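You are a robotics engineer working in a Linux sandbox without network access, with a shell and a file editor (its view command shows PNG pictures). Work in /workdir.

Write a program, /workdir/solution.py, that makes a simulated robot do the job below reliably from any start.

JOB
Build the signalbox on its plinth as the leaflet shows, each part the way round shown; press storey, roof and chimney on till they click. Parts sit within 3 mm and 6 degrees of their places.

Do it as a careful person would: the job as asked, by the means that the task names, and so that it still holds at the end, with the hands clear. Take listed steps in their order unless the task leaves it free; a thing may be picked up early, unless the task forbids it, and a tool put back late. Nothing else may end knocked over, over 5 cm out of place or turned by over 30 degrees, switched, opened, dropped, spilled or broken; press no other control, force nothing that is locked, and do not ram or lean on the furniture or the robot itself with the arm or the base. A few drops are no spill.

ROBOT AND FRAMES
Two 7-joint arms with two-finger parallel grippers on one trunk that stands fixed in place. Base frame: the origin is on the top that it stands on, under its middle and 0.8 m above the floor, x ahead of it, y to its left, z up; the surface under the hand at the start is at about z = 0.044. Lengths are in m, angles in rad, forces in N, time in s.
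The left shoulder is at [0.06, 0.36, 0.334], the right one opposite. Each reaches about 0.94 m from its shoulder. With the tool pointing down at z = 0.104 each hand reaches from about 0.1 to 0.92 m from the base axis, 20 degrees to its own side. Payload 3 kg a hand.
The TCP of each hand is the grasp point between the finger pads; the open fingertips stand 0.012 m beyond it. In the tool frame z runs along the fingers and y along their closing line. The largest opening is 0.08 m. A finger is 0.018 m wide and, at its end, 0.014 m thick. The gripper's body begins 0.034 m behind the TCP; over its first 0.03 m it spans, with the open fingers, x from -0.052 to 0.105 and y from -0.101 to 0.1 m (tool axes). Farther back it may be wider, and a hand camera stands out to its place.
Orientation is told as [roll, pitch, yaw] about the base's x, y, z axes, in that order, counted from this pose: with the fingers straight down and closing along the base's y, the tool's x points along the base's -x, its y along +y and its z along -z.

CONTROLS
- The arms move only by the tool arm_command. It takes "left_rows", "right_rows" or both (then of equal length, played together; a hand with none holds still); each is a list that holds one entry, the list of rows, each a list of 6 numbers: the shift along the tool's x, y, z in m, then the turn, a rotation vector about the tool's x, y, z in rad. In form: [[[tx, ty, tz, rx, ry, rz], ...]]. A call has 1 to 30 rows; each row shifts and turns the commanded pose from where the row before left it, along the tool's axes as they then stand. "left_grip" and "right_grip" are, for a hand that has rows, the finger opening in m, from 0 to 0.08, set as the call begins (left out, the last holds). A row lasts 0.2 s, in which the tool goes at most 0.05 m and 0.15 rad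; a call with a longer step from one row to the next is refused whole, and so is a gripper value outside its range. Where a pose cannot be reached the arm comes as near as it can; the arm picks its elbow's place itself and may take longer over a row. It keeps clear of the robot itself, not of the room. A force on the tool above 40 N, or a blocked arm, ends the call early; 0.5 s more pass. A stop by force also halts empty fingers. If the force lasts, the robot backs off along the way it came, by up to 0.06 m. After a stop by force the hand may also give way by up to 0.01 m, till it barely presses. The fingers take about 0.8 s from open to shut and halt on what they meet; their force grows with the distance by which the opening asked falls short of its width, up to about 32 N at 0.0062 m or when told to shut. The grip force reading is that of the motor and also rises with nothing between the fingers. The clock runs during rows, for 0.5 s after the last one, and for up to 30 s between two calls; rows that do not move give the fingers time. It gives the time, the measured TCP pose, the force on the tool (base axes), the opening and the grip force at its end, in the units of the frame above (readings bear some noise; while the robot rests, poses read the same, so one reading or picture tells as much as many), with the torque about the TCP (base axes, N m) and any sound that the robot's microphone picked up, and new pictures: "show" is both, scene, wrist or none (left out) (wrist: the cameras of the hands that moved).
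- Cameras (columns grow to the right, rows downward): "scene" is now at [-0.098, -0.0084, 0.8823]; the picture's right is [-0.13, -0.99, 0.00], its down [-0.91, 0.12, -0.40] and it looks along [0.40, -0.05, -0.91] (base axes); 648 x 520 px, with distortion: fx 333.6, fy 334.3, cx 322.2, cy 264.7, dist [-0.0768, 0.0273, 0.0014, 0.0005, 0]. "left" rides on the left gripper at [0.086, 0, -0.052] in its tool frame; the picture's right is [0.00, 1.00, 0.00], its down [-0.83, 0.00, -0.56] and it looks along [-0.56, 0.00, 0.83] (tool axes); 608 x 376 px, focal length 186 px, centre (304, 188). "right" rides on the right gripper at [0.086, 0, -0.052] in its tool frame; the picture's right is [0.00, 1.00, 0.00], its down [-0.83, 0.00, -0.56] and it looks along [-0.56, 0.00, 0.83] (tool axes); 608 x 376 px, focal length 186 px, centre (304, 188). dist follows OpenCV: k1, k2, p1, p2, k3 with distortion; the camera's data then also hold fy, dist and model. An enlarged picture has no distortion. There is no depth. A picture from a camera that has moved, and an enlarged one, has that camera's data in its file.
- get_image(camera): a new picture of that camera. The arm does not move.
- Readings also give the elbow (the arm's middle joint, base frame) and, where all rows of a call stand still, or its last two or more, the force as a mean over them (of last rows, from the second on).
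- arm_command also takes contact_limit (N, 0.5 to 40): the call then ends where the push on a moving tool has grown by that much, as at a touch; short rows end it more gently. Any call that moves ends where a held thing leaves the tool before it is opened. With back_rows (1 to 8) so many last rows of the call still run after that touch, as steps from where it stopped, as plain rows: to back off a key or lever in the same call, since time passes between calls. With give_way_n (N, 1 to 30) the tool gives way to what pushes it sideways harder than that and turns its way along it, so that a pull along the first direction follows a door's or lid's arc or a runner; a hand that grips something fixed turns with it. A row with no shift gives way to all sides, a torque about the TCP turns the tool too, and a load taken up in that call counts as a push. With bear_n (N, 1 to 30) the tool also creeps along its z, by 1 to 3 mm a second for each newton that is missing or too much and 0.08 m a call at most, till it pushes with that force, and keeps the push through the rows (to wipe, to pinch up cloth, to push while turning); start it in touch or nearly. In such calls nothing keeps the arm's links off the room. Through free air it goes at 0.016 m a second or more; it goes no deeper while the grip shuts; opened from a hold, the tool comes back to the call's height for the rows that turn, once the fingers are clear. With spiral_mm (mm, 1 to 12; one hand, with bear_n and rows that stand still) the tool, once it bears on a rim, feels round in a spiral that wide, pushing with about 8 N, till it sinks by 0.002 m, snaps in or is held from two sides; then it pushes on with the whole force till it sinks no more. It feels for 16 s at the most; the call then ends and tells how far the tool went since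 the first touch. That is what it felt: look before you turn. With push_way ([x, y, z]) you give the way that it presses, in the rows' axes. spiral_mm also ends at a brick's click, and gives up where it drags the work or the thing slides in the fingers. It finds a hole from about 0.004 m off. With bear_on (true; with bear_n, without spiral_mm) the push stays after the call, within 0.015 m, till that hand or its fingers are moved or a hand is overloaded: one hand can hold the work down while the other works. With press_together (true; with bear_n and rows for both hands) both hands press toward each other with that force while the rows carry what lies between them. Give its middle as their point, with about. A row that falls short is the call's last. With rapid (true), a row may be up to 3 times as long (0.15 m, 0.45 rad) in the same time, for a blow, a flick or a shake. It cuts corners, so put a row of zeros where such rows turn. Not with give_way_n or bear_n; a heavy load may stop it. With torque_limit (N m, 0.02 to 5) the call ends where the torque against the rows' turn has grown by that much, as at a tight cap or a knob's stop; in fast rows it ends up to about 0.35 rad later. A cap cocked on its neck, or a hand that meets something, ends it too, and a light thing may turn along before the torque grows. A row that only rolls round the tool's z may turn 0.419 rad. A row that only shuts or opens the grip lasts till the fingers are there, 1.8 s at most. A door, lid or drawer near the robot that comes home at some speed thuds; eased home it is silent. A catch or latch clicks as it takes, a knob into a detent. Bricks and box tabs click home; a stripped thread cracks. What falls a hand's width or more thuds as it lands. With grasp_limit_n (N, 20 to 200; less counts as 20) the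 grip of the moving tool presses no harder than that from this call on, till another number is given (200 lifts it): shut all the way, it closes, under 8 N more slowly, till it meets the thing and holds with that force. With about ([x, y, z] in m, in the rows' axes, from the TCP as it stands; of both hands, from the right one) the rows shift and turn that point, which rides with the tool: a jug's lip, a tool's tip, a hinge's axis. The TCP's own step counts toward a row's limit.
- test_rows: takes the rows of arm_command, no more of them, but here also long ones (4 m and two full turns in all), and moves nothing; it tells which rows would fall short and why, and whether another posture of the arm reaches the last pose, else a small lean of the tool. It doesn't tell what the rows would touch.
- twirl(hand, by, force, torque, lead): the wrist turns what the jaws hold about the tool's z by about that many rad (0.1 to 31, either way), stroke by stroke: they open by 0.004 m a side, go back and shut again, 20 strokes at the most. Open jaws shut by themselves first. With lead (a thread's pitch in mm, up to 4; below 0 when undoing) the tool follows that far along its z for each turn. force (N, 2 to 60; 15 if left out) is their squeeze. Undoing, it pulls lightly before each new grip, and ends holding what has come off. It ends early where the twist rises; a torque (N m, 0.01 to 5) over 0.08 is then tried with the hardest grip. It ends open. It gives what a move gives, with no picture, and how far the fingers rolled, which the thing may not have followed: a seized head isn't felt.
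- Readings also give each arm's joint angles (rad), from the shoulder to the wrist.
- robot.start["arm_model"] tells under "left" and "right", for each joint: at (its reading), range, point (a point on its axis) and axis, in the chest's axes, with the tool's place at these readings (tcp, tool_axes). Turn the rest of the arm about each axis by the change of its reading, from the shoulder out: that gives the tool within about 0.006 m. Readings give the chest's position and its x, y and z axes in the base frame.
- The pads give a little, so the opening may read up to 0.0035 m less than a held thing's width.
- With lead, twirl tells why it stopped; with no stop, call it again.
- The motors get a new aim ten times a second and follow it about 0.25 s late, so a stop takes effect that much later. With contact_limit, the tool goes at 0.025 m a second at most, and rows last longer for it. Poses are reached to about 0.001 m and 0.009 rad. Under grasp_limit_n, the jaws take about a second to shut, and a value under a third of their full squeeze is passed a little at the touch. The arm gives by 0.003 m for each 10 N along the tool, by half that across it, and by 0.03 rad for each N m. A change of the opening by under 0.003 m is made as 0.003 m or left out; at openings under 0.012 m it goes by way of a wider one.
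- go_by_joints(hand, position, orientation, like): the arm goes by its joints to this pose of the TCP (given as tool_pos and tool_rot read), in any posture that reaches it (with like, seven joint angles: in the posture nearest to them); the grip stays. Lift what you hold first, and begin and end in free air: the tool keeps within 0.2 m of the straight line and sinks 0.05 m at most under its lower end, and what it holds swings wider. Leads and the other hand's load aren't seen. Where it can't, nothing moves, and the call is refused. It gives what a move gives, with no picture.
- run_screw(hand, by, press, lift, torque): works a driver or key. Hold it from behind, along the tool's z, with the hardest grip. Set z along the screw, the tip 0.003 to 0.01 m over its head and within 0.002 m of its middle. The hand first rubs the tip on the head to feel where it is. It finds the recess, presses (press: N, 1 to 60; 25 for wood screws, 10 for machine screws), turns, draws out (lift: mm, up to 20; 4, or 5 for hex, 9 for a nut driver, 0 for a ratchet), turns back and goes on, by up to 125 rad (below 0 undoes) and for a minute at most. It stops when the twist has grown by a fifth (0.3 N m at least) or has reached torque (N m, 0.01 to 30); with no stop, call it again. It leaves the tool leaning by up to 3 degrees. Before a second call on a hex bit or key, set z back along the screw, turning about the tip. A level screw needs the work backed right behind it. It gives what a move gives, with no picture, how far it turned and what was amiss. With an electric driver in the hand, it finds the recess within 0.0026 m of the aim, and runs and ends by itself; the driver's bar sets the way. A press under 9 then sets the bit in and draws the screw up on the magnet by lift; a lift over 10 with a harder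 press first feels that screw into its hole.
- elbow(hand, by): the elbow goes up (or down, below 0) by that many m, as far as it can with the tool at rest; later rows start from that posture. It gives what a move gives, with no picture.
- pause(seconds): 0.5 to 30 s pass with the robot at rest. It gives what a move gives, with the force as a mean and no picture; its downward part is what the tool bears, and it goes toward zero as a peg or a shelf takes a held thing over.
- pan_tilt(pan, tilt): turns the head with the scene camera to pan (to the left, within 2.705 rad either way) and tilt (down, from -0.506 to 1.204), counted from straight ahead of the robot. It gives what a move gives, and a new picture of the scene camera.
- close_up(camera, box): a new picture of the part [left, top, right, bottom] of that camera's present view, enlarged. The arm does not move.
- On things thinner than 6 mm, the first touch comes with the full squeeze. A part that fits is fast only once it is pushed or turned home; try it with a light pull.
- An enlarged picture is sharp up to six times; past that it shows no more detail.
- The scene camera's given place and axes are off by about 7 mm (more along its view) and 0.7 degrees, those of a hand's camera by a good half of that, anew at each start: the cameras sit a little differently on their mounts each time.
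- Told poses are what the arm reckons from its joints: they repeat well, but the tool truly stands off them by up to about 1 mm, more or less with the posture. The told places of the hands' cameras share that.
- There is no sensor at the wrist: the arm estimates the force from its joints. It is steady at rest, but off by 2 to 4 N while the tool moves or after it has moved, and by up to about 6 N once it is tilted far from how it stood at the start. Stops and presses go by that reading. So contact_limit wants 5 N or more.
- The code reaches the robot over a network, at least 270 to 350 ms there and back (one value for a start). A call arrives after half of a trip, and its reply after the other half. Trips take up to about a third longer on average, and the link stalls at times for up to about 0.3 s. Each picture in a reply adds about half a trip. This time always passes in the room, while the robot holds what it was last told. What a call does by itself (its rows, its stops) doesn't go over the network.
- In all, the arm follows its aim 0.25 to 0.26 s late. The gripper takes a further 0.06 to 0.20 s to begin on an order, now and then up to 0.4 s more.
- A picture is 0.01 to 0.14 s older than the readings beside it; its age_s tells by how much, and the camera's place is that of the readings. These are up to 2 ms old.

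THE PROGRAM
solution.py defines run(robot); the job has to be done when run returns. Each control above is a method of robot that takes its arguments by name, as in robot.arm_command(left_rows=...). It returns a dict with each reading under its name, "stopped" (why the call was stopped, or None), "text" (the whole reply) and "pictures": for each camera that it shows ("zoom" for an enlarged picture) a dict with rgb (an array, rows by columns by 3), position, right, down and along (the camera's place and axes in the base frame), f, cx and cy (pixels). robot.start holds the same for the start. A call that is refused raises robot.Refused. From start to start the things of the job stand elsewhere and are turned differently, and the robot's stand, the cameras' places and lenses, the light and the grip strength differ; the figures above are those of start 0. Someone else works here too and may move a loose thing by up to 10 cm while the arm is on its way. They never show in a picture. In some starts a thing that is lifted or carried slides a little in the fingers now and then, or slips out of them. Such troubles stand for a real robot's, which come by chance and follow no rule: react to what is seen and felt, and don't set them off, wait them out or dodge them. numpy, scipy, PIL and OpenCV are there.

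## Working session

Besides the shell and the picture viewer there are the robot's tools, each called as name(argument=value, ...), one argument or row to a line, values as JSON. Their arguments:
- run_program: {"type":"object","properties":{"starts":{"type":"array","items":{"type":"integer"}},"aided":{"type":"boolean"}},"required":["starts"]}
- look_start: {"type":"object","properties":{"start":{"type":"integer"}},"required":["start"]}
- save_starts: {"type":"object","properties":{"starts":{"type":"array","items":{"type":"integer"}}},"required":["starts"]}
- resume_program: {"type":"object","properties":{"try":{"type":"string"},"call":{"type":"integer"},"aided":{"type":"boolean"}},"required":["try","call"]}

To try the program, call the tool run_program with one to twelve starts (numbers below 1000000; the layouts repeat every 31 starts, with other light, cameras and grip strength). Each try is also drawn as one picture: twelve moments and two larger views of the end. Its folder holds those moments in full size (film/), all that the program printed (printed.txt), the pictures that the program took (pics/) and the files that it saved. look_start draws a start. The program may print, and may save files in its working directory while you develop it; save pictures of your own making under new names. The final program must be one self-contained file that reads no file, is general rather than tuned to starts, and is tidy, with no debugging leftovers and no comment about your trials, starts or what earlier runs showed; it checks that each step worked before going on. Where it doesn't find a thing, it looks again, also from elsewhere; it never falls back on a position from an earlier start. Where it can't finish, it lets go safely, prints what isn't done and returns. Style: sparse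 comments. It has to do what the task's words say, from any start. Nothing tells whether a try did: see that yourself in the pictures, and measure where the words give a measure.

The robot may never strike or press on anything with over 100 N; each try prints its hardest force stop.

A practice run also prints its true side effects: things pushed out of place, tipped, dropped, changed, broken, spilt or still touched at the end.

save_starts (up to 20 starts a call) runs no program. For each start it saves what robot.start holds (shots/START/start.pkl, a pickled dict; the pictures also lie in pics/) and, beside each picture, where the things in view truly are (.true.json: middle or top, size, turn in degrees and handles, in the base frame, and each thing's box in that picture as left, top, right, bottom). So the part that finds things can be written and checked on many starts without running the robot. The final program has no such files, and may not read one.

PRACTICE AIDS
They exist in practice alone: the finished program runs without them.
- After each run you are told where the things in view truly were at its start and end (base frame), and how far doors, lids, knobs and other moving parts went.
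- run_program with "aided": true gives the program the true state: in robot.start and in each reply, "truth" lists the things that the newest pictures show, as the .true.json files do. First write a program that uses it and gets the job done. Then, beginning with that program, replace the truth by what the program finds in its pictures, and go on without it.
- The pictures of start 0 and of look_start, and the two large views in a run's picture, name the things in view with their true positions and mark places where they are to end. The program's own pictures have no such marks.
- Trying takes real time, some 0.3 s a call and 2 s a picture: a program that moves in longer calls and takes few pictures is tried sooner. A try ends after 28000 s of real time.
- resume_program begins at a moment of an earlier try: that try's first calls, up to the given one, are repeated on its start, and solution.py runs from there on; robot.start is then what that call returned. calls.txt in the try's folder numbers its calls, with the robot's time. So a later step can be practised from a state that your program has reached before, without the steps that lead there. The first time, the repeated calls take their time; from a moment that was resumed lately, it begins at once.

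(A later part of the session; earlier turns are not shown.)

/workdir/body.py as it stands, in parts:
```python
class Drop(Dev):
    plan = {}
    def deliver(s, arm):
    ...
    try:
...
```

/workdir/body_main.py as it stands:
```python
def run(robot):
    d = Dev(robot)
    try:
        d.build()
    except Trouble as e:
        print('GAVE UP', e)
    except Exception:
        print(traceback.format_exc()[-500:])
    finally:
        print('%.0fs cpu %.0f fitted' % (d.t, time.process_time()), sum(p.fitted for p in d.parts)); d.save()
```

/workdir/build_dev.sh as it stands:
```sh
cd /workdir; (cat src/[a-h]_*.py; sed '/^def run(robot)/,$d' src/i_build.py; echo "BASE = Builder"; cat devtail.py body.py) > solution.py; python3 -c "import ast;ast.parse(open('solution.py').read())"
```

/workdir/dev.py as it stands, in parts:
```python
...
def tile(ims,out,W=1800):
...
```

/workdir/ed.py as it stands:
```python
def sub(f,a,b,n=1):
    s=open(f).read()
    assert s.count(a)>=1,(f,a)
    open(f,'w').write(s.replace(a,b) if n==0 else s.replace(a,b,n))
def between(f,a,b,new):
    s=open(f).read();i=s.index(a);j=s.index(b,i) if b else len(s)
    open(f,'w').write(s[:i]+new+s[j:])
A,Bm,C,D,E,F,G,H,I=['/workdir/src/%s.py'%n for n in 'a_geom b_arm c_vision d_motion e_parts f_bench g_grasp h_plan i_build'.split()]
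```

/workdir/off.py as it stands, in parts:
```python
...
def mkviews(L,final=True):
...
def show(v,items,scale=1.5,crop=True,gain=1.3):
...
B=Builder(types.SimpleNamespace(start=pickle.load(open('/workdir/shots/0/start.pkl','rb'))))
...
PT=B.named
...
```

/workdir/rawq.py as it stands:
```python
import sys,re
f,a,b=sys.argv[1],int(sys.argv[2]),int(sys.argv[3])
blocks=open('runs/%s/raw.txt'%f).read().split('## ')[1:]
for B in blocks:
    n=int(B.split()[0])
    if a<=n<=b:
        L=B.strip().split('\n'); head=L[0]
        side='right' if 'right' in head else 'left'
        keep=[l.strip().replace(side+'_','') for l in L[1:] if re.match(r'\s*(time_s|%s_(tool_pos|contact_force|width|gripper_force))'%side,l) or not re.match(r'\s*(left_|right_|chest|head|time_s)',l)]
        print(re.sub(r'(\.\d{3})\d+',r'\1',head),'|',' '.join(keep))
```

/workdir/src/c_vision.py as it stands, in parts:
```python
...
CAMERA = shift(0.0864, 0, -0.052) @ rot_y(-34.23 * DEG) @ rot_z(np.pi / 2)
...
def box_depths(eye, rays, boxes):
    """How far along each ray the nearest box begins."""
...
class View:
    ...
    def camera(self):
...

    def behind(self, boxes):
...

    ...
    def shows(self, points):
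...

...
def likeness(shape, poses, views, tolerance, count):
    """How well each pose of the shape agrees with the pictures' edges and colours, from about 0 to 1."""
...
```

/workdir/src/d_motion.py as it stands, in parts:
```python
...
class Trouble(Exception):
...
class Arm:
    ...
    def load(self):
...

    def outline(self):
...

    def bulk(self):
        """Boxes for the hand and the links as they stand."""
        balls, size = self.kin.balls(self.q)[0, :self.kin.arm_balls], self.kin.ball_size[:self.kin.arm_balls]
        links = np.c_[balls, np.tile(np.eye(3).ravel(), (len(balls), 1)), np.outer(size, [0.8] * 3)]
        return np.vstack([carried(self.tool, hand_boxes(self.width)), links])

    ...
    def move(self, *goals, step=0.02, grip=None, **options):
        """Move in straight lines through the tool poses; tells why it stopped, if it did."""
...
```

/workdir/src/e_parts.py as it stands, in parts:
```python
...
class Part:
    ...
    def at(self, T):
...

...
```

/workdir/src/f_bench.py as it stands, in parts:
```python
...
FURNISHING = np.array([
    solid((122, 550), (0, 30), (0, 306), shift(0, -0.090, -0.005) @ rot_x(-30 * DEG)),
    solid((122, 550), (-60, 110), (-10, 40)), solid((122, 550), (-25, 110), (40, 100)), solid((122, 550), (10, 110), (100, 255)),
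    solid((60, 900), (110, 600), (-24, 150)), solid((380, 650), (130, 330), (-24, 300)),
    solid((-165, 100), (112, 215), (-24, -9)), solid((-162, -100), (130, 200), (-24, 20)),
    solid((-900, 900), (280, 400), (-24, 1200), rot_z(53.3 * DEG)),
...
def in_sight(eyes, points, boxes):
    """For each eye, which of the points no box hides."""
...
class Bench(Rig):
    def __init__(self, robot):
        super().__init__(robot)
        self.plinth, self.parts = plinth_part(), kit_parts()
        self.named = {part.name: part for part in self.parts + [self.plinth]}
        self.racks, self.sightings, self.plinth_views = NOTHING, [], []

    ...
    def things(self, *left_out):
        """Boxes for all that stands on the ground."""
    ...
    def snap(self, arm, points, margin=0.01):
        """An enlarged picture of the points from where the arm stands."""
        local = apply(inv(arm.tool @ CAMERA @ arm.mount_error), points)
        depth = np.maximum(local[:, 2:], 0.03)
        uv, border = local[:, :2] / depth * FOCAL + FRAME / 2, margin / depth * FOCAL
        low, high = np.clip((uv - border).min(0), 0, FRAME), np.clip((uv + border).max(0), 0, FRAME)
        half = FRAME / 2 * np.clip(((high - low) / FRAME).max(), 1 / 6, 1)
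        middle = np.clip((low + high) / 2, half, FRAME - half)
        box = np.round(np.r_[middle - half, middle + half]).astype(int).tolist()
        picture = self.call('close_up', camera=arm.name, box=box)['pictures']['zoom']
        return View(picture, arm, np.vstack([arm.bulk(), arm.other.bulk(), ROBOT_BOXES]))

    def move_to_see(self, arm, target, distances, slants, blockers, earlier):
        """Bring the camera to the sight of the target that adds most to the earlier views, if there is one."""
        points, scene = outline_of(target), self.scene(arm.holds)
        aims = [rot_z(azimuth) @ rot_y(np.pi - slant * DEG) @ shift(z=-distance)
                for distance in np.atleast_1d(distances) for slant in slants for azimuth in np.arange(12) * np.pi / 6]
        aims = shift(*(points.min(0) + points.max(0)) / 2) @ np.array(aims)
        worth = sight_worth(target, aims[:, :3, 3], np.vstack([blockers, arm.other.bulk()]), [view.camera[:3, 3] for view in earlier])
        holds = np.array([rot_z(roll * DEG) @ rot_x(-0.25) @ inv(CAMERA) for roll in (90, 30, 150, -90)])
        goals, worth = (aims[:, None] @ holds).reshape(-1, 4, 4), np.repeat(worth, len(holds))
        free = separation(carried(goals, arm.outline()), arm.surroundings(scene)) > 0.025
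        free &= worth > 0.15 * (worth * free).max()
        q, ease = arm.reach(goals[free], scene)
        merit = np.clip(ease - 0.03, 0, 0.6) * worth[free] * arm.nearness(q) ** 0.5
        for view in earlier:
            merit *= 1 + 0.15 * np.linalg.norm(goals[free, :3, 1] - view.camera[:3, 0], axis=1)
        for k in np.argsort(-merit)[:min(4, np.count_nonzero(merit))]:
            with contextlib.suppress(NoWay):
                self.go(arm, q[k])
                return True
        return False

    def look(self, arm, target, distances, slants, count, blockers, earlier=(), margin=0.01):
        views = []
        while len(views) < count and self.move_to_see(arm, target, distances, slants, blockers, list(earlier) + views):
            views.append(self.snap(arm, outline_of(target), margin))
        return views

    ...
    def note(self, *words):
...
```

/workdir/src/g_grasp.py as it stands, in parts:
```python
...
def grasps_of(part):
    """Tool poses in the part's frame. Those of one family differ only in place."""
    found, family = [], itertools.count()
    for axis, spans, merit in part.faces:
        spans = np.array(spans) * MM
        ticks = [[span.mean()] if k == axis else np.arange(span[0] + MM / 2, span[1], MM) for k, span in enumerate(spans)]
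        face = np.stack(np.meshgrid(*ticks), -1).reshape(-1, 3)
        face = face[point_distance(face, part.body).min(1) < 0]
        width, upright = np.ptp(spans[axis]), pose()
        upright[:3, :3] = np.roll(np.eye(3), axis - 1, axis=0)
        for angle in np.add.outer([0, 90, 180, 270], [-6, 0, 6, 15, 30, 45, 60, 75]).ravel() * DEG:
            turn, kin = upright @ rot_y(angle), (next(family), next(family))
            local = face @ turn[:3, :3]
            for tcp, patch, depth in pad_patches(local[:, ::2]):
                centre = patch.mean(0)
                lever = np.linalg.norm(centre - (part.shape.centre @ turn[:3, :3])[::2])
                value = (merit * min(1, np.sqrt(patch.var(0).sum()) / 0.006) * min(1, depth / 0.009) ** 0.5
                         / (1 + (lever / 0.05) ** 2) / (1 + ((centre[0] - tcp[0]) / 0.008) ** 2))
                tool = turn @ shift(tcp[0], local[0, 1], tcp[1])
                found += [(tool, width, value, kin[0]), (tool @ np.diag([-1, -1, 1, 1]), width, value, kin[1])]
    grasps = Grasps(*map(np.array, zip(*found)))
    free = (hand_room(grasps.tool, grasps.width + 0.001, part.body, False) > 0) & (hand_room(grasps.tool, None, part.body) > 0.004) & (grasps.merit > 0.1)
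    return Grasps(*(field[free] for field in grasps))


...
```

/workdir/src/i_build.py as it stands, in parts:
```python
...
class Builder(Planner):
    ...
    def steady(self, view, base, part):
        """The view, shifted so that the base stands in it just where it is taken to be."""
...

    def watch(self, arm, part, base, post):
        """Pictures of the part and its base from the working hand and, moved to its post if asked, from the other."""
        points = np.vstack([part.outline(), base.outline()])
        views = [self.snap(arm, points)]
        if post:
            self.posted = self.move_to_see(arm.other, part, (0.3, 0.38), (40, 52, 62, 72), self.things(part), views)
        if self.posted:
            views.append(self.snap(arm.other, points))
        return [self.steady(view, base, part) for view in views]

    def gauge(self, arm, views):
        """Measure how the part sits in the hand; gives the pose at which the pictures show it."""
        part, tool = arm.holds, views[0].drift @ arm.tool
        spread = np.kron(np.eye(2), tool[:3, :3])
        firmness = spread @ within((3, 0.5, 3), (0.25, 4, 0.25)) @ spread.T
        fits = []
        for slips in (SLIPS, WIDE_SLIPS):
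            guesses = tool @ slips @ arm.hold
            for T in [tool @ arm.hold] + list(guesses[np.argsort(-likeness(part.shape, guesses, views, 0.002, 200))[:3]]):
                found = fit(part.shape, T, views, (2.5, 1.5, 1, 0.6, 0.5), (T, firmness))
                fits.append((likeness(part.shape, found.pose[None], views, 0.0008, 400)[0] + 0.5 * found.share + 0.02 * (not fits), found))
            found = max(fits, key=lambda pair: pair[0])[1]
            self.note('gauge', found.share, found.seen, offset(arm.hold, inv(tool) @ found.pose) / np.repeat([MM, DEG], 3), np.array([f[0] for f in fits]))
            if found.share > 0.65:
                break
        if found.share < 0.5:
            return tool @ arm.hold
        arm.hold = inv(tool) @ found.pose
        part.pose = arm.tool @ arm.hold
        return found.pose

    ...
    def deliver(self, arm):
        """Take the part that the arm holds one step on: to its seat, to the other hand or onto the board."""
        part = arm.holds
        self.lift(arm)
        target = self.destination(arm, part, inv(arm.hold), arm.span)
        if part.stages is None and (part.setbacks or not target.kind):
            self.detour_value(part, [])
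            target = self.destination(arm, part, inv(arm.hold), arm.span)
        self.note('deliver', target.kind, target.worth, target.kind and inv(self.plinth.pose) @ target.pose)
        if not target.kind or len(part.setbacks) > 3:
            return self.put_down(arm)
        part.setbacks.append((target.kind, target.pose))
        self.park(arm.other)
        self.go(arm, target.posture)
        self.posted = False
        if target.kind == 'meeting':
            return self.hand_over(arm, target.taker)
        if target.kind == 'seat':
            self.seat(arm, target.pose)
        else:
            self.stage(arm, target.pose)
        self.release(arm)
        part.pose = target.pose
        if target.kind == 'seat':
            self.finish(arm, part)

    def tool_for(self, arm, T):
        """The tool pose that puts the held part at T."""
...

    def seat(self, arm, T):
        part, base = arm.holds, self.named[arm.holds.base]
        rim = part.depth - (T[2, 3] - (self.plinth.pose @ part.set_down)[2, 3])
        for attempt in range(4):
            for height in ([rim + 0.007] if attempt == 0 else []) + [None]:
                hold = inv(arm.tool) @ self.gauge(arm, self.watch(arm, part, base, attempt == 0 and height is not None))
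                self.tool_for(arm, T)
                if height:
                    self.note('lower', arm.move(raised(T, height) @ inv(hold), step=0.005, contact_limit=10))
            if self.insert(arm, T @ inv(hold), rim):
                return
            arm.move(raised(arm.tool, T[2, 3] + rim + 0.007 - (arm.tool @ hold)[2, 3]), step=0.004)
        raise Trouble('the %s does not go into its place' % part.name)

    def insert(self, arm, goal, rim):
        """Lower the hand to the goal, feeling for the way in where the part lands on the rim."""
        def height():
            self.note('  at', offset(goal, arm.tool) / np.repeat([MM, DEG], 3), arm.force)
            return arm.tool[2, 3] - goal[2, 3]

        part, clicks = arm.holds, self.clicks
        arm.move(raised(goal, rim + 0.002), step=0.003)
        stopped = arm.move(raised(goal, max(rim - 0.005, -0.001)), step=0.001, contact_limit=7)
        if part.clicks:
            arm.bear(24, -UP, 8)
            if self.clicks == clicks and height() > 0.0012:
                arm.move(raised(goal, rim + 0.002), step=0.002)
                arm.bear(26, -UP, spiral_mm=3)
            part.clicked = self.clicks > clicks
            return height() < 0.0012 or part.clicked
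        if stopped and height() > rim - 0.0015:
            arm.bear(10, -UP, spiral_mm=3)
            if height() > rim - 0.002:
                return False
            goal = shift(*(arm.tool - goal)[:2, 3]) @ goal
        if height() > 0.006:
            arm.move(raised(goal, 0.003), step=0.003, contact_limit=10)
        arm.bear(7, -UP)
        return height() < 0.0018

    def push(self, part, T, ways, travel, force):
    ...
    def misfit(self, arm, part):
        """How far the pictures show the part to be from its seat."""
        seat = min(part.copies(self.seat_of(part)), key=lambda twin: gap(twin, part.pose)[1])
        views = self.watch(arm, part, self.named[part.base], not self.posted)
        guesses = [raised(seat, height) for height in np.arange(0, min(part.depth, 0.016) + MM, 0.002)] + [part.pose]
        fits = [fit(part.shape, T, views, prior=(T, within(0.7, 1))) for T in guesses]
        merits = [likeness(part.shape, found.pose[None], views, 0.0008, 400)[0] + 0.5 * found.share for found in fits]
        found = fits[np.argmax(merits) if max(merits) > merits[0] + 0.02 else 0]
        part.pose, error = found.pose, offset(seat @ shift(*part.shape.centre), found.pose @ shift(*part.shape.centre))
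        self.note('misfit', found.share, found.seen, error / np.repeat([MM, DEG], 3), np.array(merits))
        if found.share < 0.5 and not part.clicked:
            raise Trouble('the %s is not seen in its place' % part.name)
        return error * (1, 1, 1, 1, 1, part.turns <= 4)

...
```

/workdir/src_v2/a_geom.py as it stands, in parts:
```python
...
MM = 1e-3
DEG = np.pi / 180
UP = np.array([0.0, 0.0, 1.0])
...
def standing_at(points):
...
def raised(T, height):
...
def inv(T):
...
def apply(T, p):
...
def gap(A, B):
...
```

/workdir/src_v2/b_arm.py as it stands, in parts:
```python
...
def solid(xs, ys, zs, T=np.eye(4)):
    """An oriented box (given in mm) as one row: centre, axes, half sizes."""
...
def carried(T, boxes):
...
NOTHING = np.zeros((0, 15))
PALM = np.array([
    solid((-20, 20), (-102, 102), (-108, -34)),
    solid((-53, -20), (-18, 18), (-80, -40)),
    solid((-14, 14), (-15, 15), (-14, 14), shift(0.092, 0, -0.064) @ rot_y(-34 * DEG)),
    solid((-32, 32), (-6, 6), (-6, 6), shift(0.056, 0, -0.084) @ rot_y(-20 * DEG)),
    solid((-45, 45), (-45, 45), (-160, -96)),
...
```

```bash
cd /workdir && python3 rawq.py 019_start40 92 96 | cut -c1-220; python3 rawq.py 019_start40 106 108 | cut -c1-220;python3 rawq.py 019_start40 129 131 | cut -c1-220; cat > t9.py <<'EOF'
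from off import *
L=load('019_start40');arms,vs=mkviews(L);p=PT['long blind wall']
ims=[show(vs[i],[(p.shape,L[30]['poses'][p.name][0])] if i==29 else [],1.0,False) for i in (27,28,29,30,31,32)]
L=load('019_start33');arms,vs=mkviews(L)
for i,j in ((24,25),(25,27),(26,27),(27,29),(28,29),(30,31)):
    ims.append(show(vs[i],[(p.shape,L[i]['TL']@L[j]['holds']['left'][1])],1.0,False))
tile(ims,'v/a.png',1830)
EOF
python3 t9.py
```

```text
92 go_by_joints {'hand': 'left', 'position': [0.341, 0.061, 0.057]}  | time_s: 248.8 tool_pos: [0.3417, 0.0614, 0.0573] contact_force: [-0.2, -0.4, 1.0] width: 0.0797 gripper_force: 0.1
93 arm_command {'left_rows': 1, 'contact_limit': 12}  | time_s: 249.9 tool_pos: [0.3416, 0.0614, 0.052] contact_force: [-0.5, -0.3, 0.6] width: 0.0797 gripper_force: 0.0 left joints allow a turn about the tool's z of: [2
95 arm_command {'left_rows': 7, 'contact_limit': 9}  | time_s: 253.1 tool_pos: [0.3397, 0.0613, 0.0308] contact_force: [-0.3, -0.1, 2.0] width: 0.0797 gripper_force: 0.1 left joints allow a turn about the tool's z of: [2
96 arm_command {'left_rows': 2}  | time_s: 254.4 tool_pos: [0.341, 0.0614, 0.0523] contact_force: [-0.3, -0.3, -0.3] width: 0.0797 gripper_force: 0.1 left joints allow a turn about the tool's z of: [2.094, -5.236]
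107 arm_command {'left_rows': 7, 'contact_limit': 9}  | time_s: 299.0 tool_pos: [0.3308, 0.0616, 0.031] contact_force: [0.4, 0.6, 1.4] width: 0.0797 gripper_force: 0.1 left joints allow a turn about the tool's z of: [5.2
108 arm_command {'left_rows': 2}  | time_s: 300.2 tool_pos: [0.3333, 0.062, 0.0527] contact_force: [0.1, -0.1, 0.4] width: 0.0797 gripper_force: 0.1 left joints allow a turn about the tool's z of: [5.236, -2.094]
130 arm_command {'right_rows': 7, 'contact_limit': 9}  | time_s: 402.5 tool_pos: [0.3325, 0.0632, 0.0301] contact_force: [1.1, -2.2, 0.9] width: 0.08 gripper_force: 0.0 right joints allow a turn about the tool's z of: [1
131 arm_command {'right_rows': 2}  | time_s: 403.9 tool_pos: [0.3289, 0.0608, 0.0515] contact_force: [0.6, -0.8, -0.9] width: 0.08 gripper_force: 0.0 right joints allow a turn about the tool's z of: [1.745, -5.411]
```

View /workdir/v/a.png

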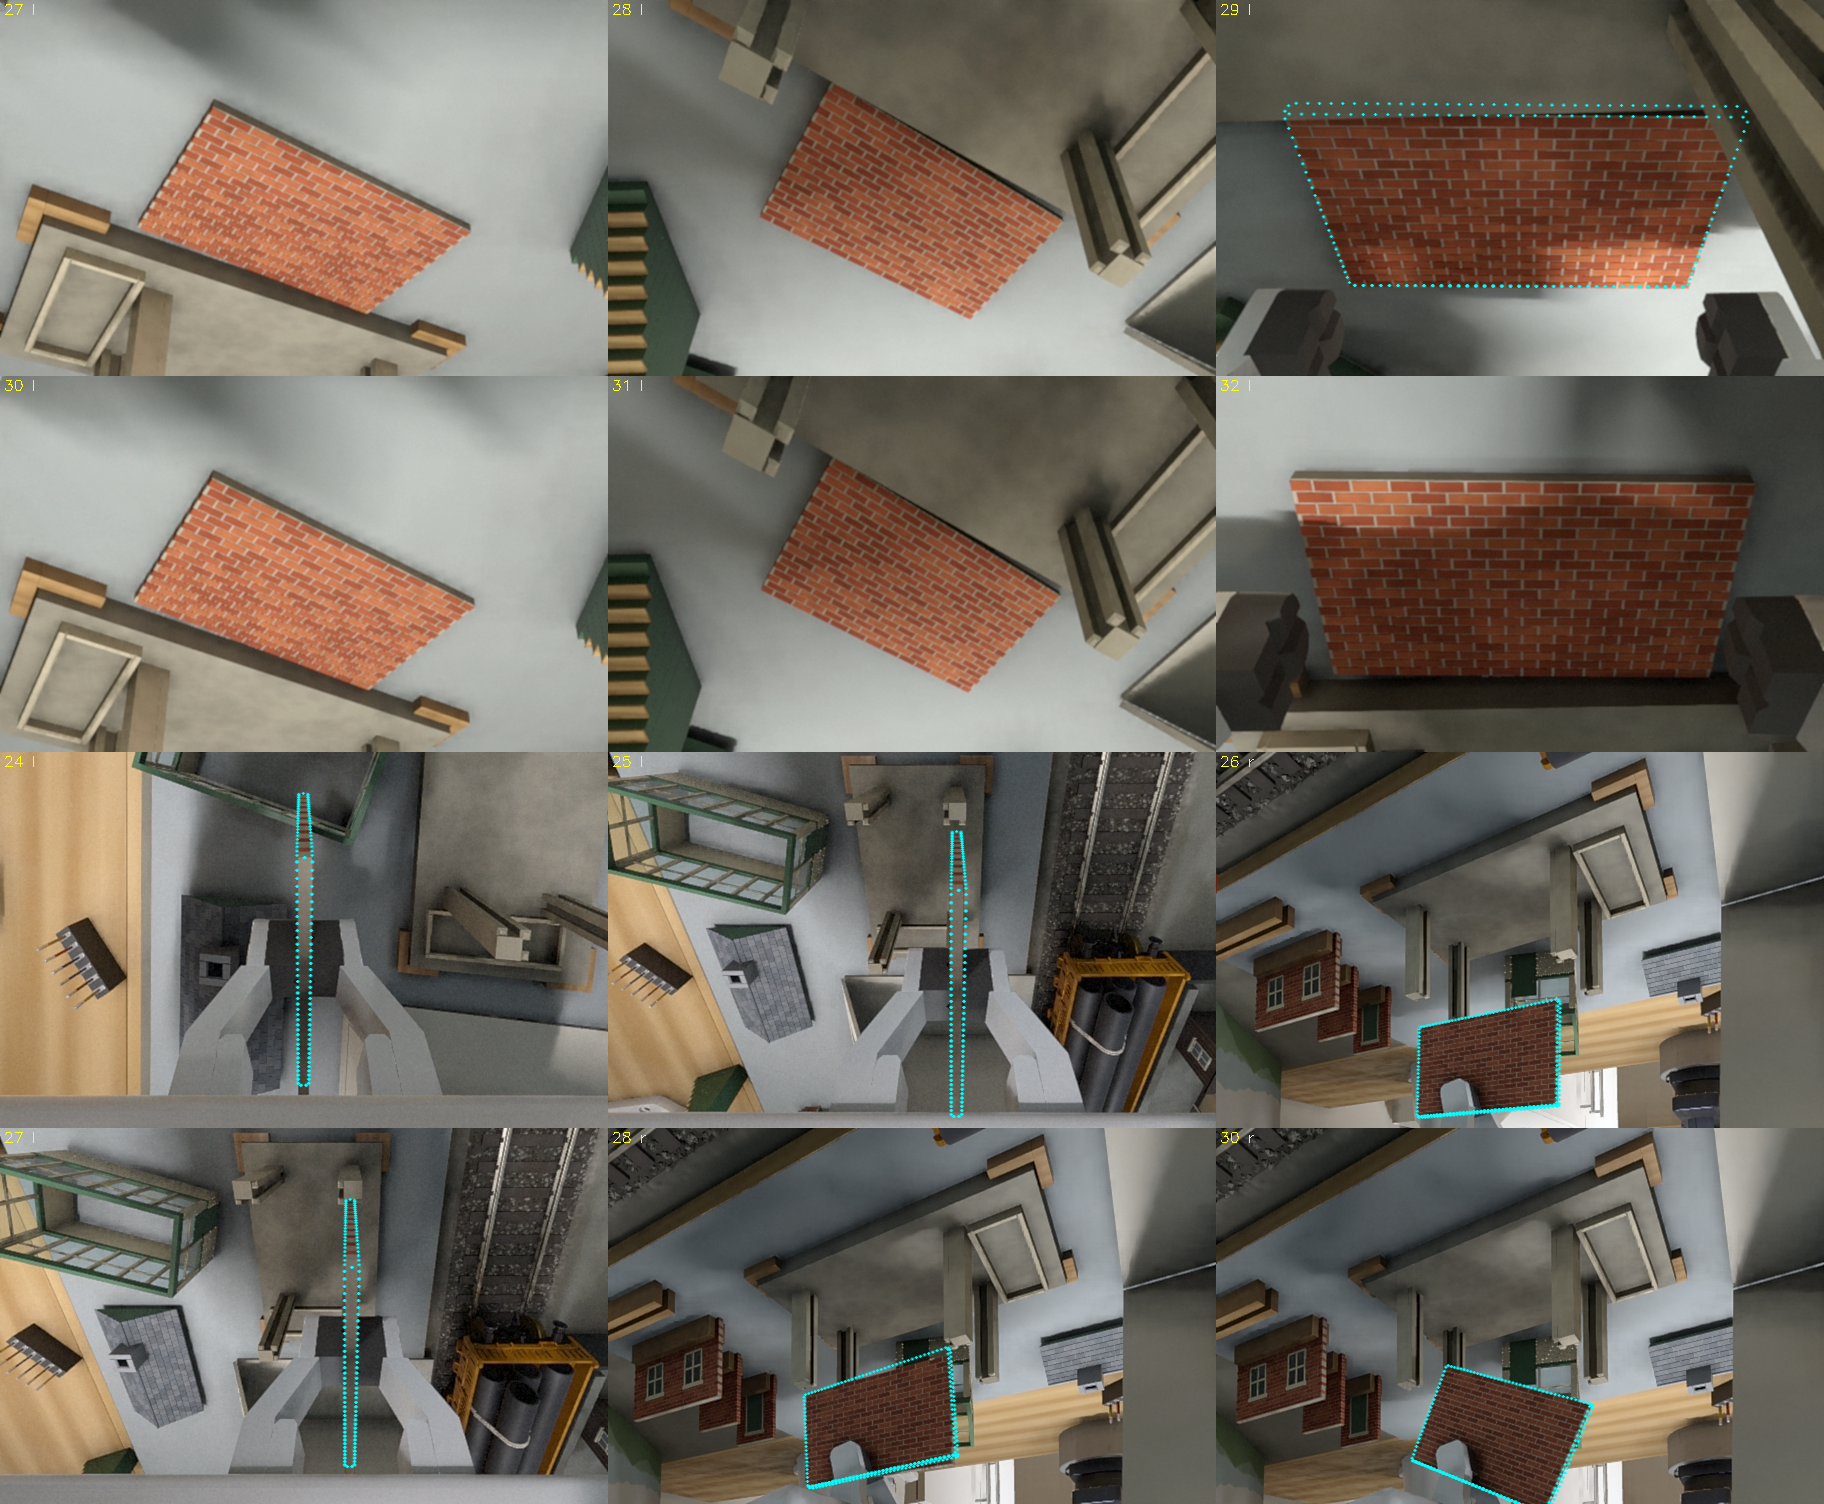

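```bash
cd /workdir && python3 - <<'EOF'
from ed import *
sub(G,"(grasps.merit > 0.1)\n","(grasps.merit > 0.1)\n    free &= grasps.width < 0.074\n")
EOF
cat > t9.py <<'EOF'
from off import *
p=PT['long blind wall']
L=load('019_start33');arms,vs=mkviews(L);ims=[]
for i,j in ((26,27),(28,27),(28,29)):
    v=vs[i];T=L[i]['TL']@L[j]['holds']['left'][1];im=show(v,[(p.shape,T)],3.2,True);ims.append(im)
tile(ims,'v/a.png',1830)
EOF
python3 t9.py; grep -n steady runs/019_start33/notes.txt | head -6 | cut -c1-150;  python3 rawq.py 019_start33 84 94 | cut -c1-200
```

```text
25:[85 203s p27] steady left 0.92 719 [ 0.02 -0.42  0.25  0.11  0.04  0.03]
26:[85 203s p27] steady right 0.0 0 [0. 0. 0. 0. 0. 0.]
29:[88 206s p29] steady left 0.9 658 [ 0.11 -0.29  0.35  0.1   0.02  0.02]
30:[88 206s p29] steady right 0.0 0 [0. 0. 0. 0. 0. 0.]
35:[95 219s p31] steady left 0.87 693 [ 0.51 -0.49  0.5   0.18  0.05  0.01]
36:[95 219s p31] steady right 0.0 0 [0. 0. 0. 0. 0. 0.]
84 go_by_joints {'hand': 'right', 'position': [0.620, -0.015, 0.262]}  | time_s: 203.2 tool_pos: [0.6204, -0.016, 0.2625] contact_force: [-1.0, -0.9, -0.7] width: 0.0799 gripper_force: 0.2
86 arm_command {'left_rows': 4, 'contact_limit': 10}  | time_s: 205.9 tool_pos: [0.4547, 0.0895, 0.1461] contact_force: [-0.2, 0.6, -0.2] width: 0.0035 gripper_force: 32.5 left joints allow a turn abo
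89 arm_command {'left_rows': 3}  | time_s: 208.9 tool_pos: [0.4551, 0.0906, 0.1429] contact_force: [-0.7, 1.2, -0.3] width: 0.0035 gripper_force: 32.9 left joints allow a turn about the tool's z of: [
90 arm_command {'left_rows': 7, 'contact_limit': 7}  | time_s: 211.2 tool_pos: [0.4544, 0.0904, 0.136] contact_force: [-0.8, 2.6, 1.9] width: 0.0035 gripper_force: 32.6 left joints allow a turn about 
91 arm_command {'left_rows': 18, 'contact_limit': 10}  | time_s: 214.1 tool_pos: [0.4546, 0.0912, 0.1158] contact_force: [-0.7, 2.7, 0.0] width: 0.0035 gripper_force: 33.3 left joints allow a turn abo
92 arm_command {'left_rows': 6, 'bear_n': 7, 'push_way': [-0.173, -0.002, 0.984]}  | time_s: 216.1 tool_pos: [0.4551, 0.0904, 0.1146] contact_force: [-1.4, 5.3, 7.4] width: 0.0035 gripper_force: 32.5 
93 arm_command {'left_rows': 9}  | time_s: 218.8 tool_pos: [0.4544, 0.09, 0.1446] contact_force: [1.1, 1.0, -0.6] width: 0.0035 gripper_force: 33.4 left joints allow a turn about the tool's z of: [3.3
```

View /workdir/v/a.png

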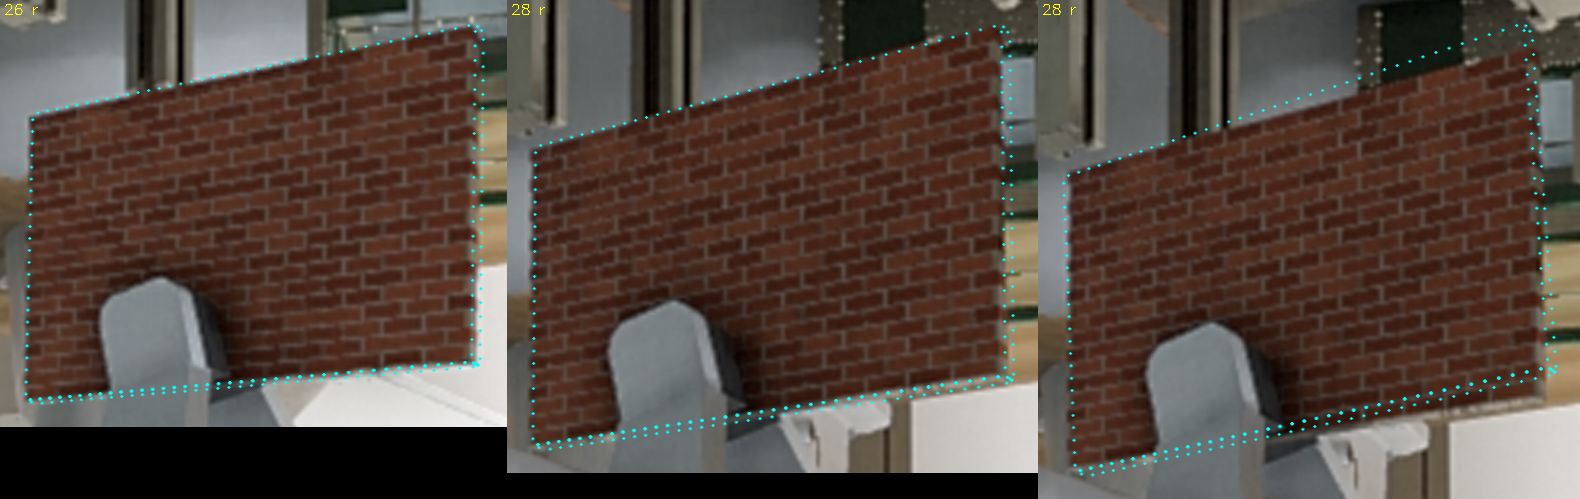

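```bash
cd /workdir && cat > t9.py <<'EOF'
from off import *
np.set_printoptions(suppress=True,linewidth=200,precision=3)
L=load('019_start33');arms,vs=mkviews(L);v=vs[26];B.plinth.pose=L[26]['poses']['plinth'][0]
eye=v.camera[:3,3];P=apply(B.plinth.pose,B.plinth.shape.points[:100]);print(eye)
for name,bx in (('hands',v.hands),('furn',carried(B.plinth.pose,FURNISHING))):
    for i,b in enumerate(bx):
        d=box_depths(eye,P-eye,b[None]);
        if (d<1).mean()>0.2: print(name,i,len(bx),(d<1).mean(),b[:3],b[12:],np.median(d),in_sight(eye[None],P,b[None]).mean())
w=v.behind(NOTHING);print(np.percentile(w.screen,[1,50,99]),w.shows(P).mean())
EOF
python3 t9.py; grep -c "steady .* 0.0 0 " runs/017_start*/notes.txt
```

```text
[ 0.704 -0.062  0.224]
furn 4 11 1.0 [ 0.783 -0.401  0.087] [0.42  0.245 0.087] 0.2603696 0.0
[0.283 9.002 9.002] 1.0
runs/017_start36/notes.txt:3
runs/017_start38/notes.txt:3
runs/017_start40/notes.txt:4
```

```bash
cd /workdir && python3 - <<'EOF'
from ed import *
sub(F,"solid((60, 900), (110, 600), (-24, 150)), ","solid((45, 900), (112, 215), (-24, 80)), solid((60, 900), (215, 600), (-24, 150)), ")
between(I,"    def watch(","    def gauge(",'''    def post(self, arm, part, T):
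        """Bring the other hand's camera to where it shows the part best when that is at T."""
        blockers = np.vstack([self.things(part), carried(T @ inv(part.pose), arm.bulk()[:len(PALM) + 6]) if arm.holds else NOTHING])
        self.posts.append(self.move_to_see(arm.other, part.at(T), (0.3, 0.38), (40, 52, 62, 72), blockers, [arm.eye()] + self.posts))

    def watch(self, arm, part):
        """Pictures of the part and its base from the working hand and from the other, if that is posted."""
        base = self.named[part.base]
        points = np.vstack([part.outline(), base.outline()])
        return [self.steady(self.snap(hand, points), base, part) for hand in [arm] + [arm.other] * bool(self.posts)]

''')
sub(I,"""self.posts.append(self.move_to_see(arm.other, part.at(T), (0.3, 0.38), (40, 52, 62, 72), blockers, [arm.eye()] + self.posts))""",
"""if self.move_to_see(arm.other, part.at(T), (0.3, 0.38), (40, 52, 62, 72), blockers, [arm.eye()] + self.posts):
            self.posts.append(arm.other.eye())""")
sub(I,"self.posted = False","self.posts = []",0)
sub(I,"""        views = self.watch(arm, part, self.named[part.base], not self.posted)
        guesses = [raised(seat, height) for height in np.arange(0, min(part.depth, 0.016) + MM, 0.002)] + [part.pose]
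""","""        if not self.posts:
            self.post(arm, part, seat)
        views = self.watch(arm, part)
        higher = standing_at(np.outer(np.arange(0.002, part.depth + MM, 0.002), UP)) @ seat
        guesses = [seat, part.pose, *higher[np.argsort(-likeness(part.shape, higher, views, 0.0015, 300))[:4]]]
""")
between(I,"    def seat(","    def insert(",'''    def seat(self, arm, T):
        part = arm.holds
        rim = part.depth - (T[2, 3] - (self.plinth.pose @ part.set_down)[2, 3])
        ready = raised(T, rim + 0.007)
        for attempt in range(3):
            self.post(arm, part, ready)
            for look in range(3):
                before = arm.hold
                hold = inv(arm.tool) @ self.gauge(arm, self.watch(arm, part))
                self.tool_for(arm, T)
                if look and gap(before, arm.hold)[0] < 0.0015 and gap(before, arm.hold)[1] < 1.2 * DEG:
                    break
                self.note('lower', arm.move(ready @ inv(hold), step=0.005, contact_limit=10))
            if self.insert(arm, T @ inv(hold), rim):
                return
            arm.move(raised(arm.tool, ready[2, 3] - (arm.tool @ hold)[2, 3]), step=0.004)
        raise Trouble('the %s does not go into its place' % part.name)

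''')
sub(I,"        return height() < 0.0018\n","        return height() < max(0.0018, rim - 0.015)\n")
sub(I,"+ 0.02 * (not fits)","+ 0.05 * (not fits)")
sub(D,"    def bulk(self):",'''    def eye(self):
        return self.tool @ CAMERA @ self.mount_error

    def bulk(self):''')
sub(F,"local = apply(inv(arm.tool @ CAMERA @ arm.mount_error), points)","local = apply(inv(arm.eye()), points)")
sub(F,"[view.camera[:3, 3] for view in earlier])","[eye[:3, 3] for eye in earlier])")
sub(F,"""        for view in earlier:
            merit *= 1 + 0.15 * np.linalg.norm(goals[free, :3, 1] - view.camera[:3, 0], axis=1)""","""        for eye in earlier:
            merit *= 1 + 0.15 * np.linalg.norm(goals[free, :3, 1] - eye[:3, 0], axis=1)""")
sub(F,"blockers, list(earlier) + views):","blockers, [view.camera for view in [*earlier, *views]]):")
sub(F,"adds most to the earlier views, if","adds most to those from the earlier camera poses, if")
sub(F,"self.racks, self.sightings, self.plinth_views = NOTHING, [], []","self.racks, self.sightings, self.plinth_views, self.posts = NOTHING, [], [], []")
EOF
cp body.py body_drop.py; cp body_main.py body.py; sh build_dev.sh
```

```text
(no output)
```

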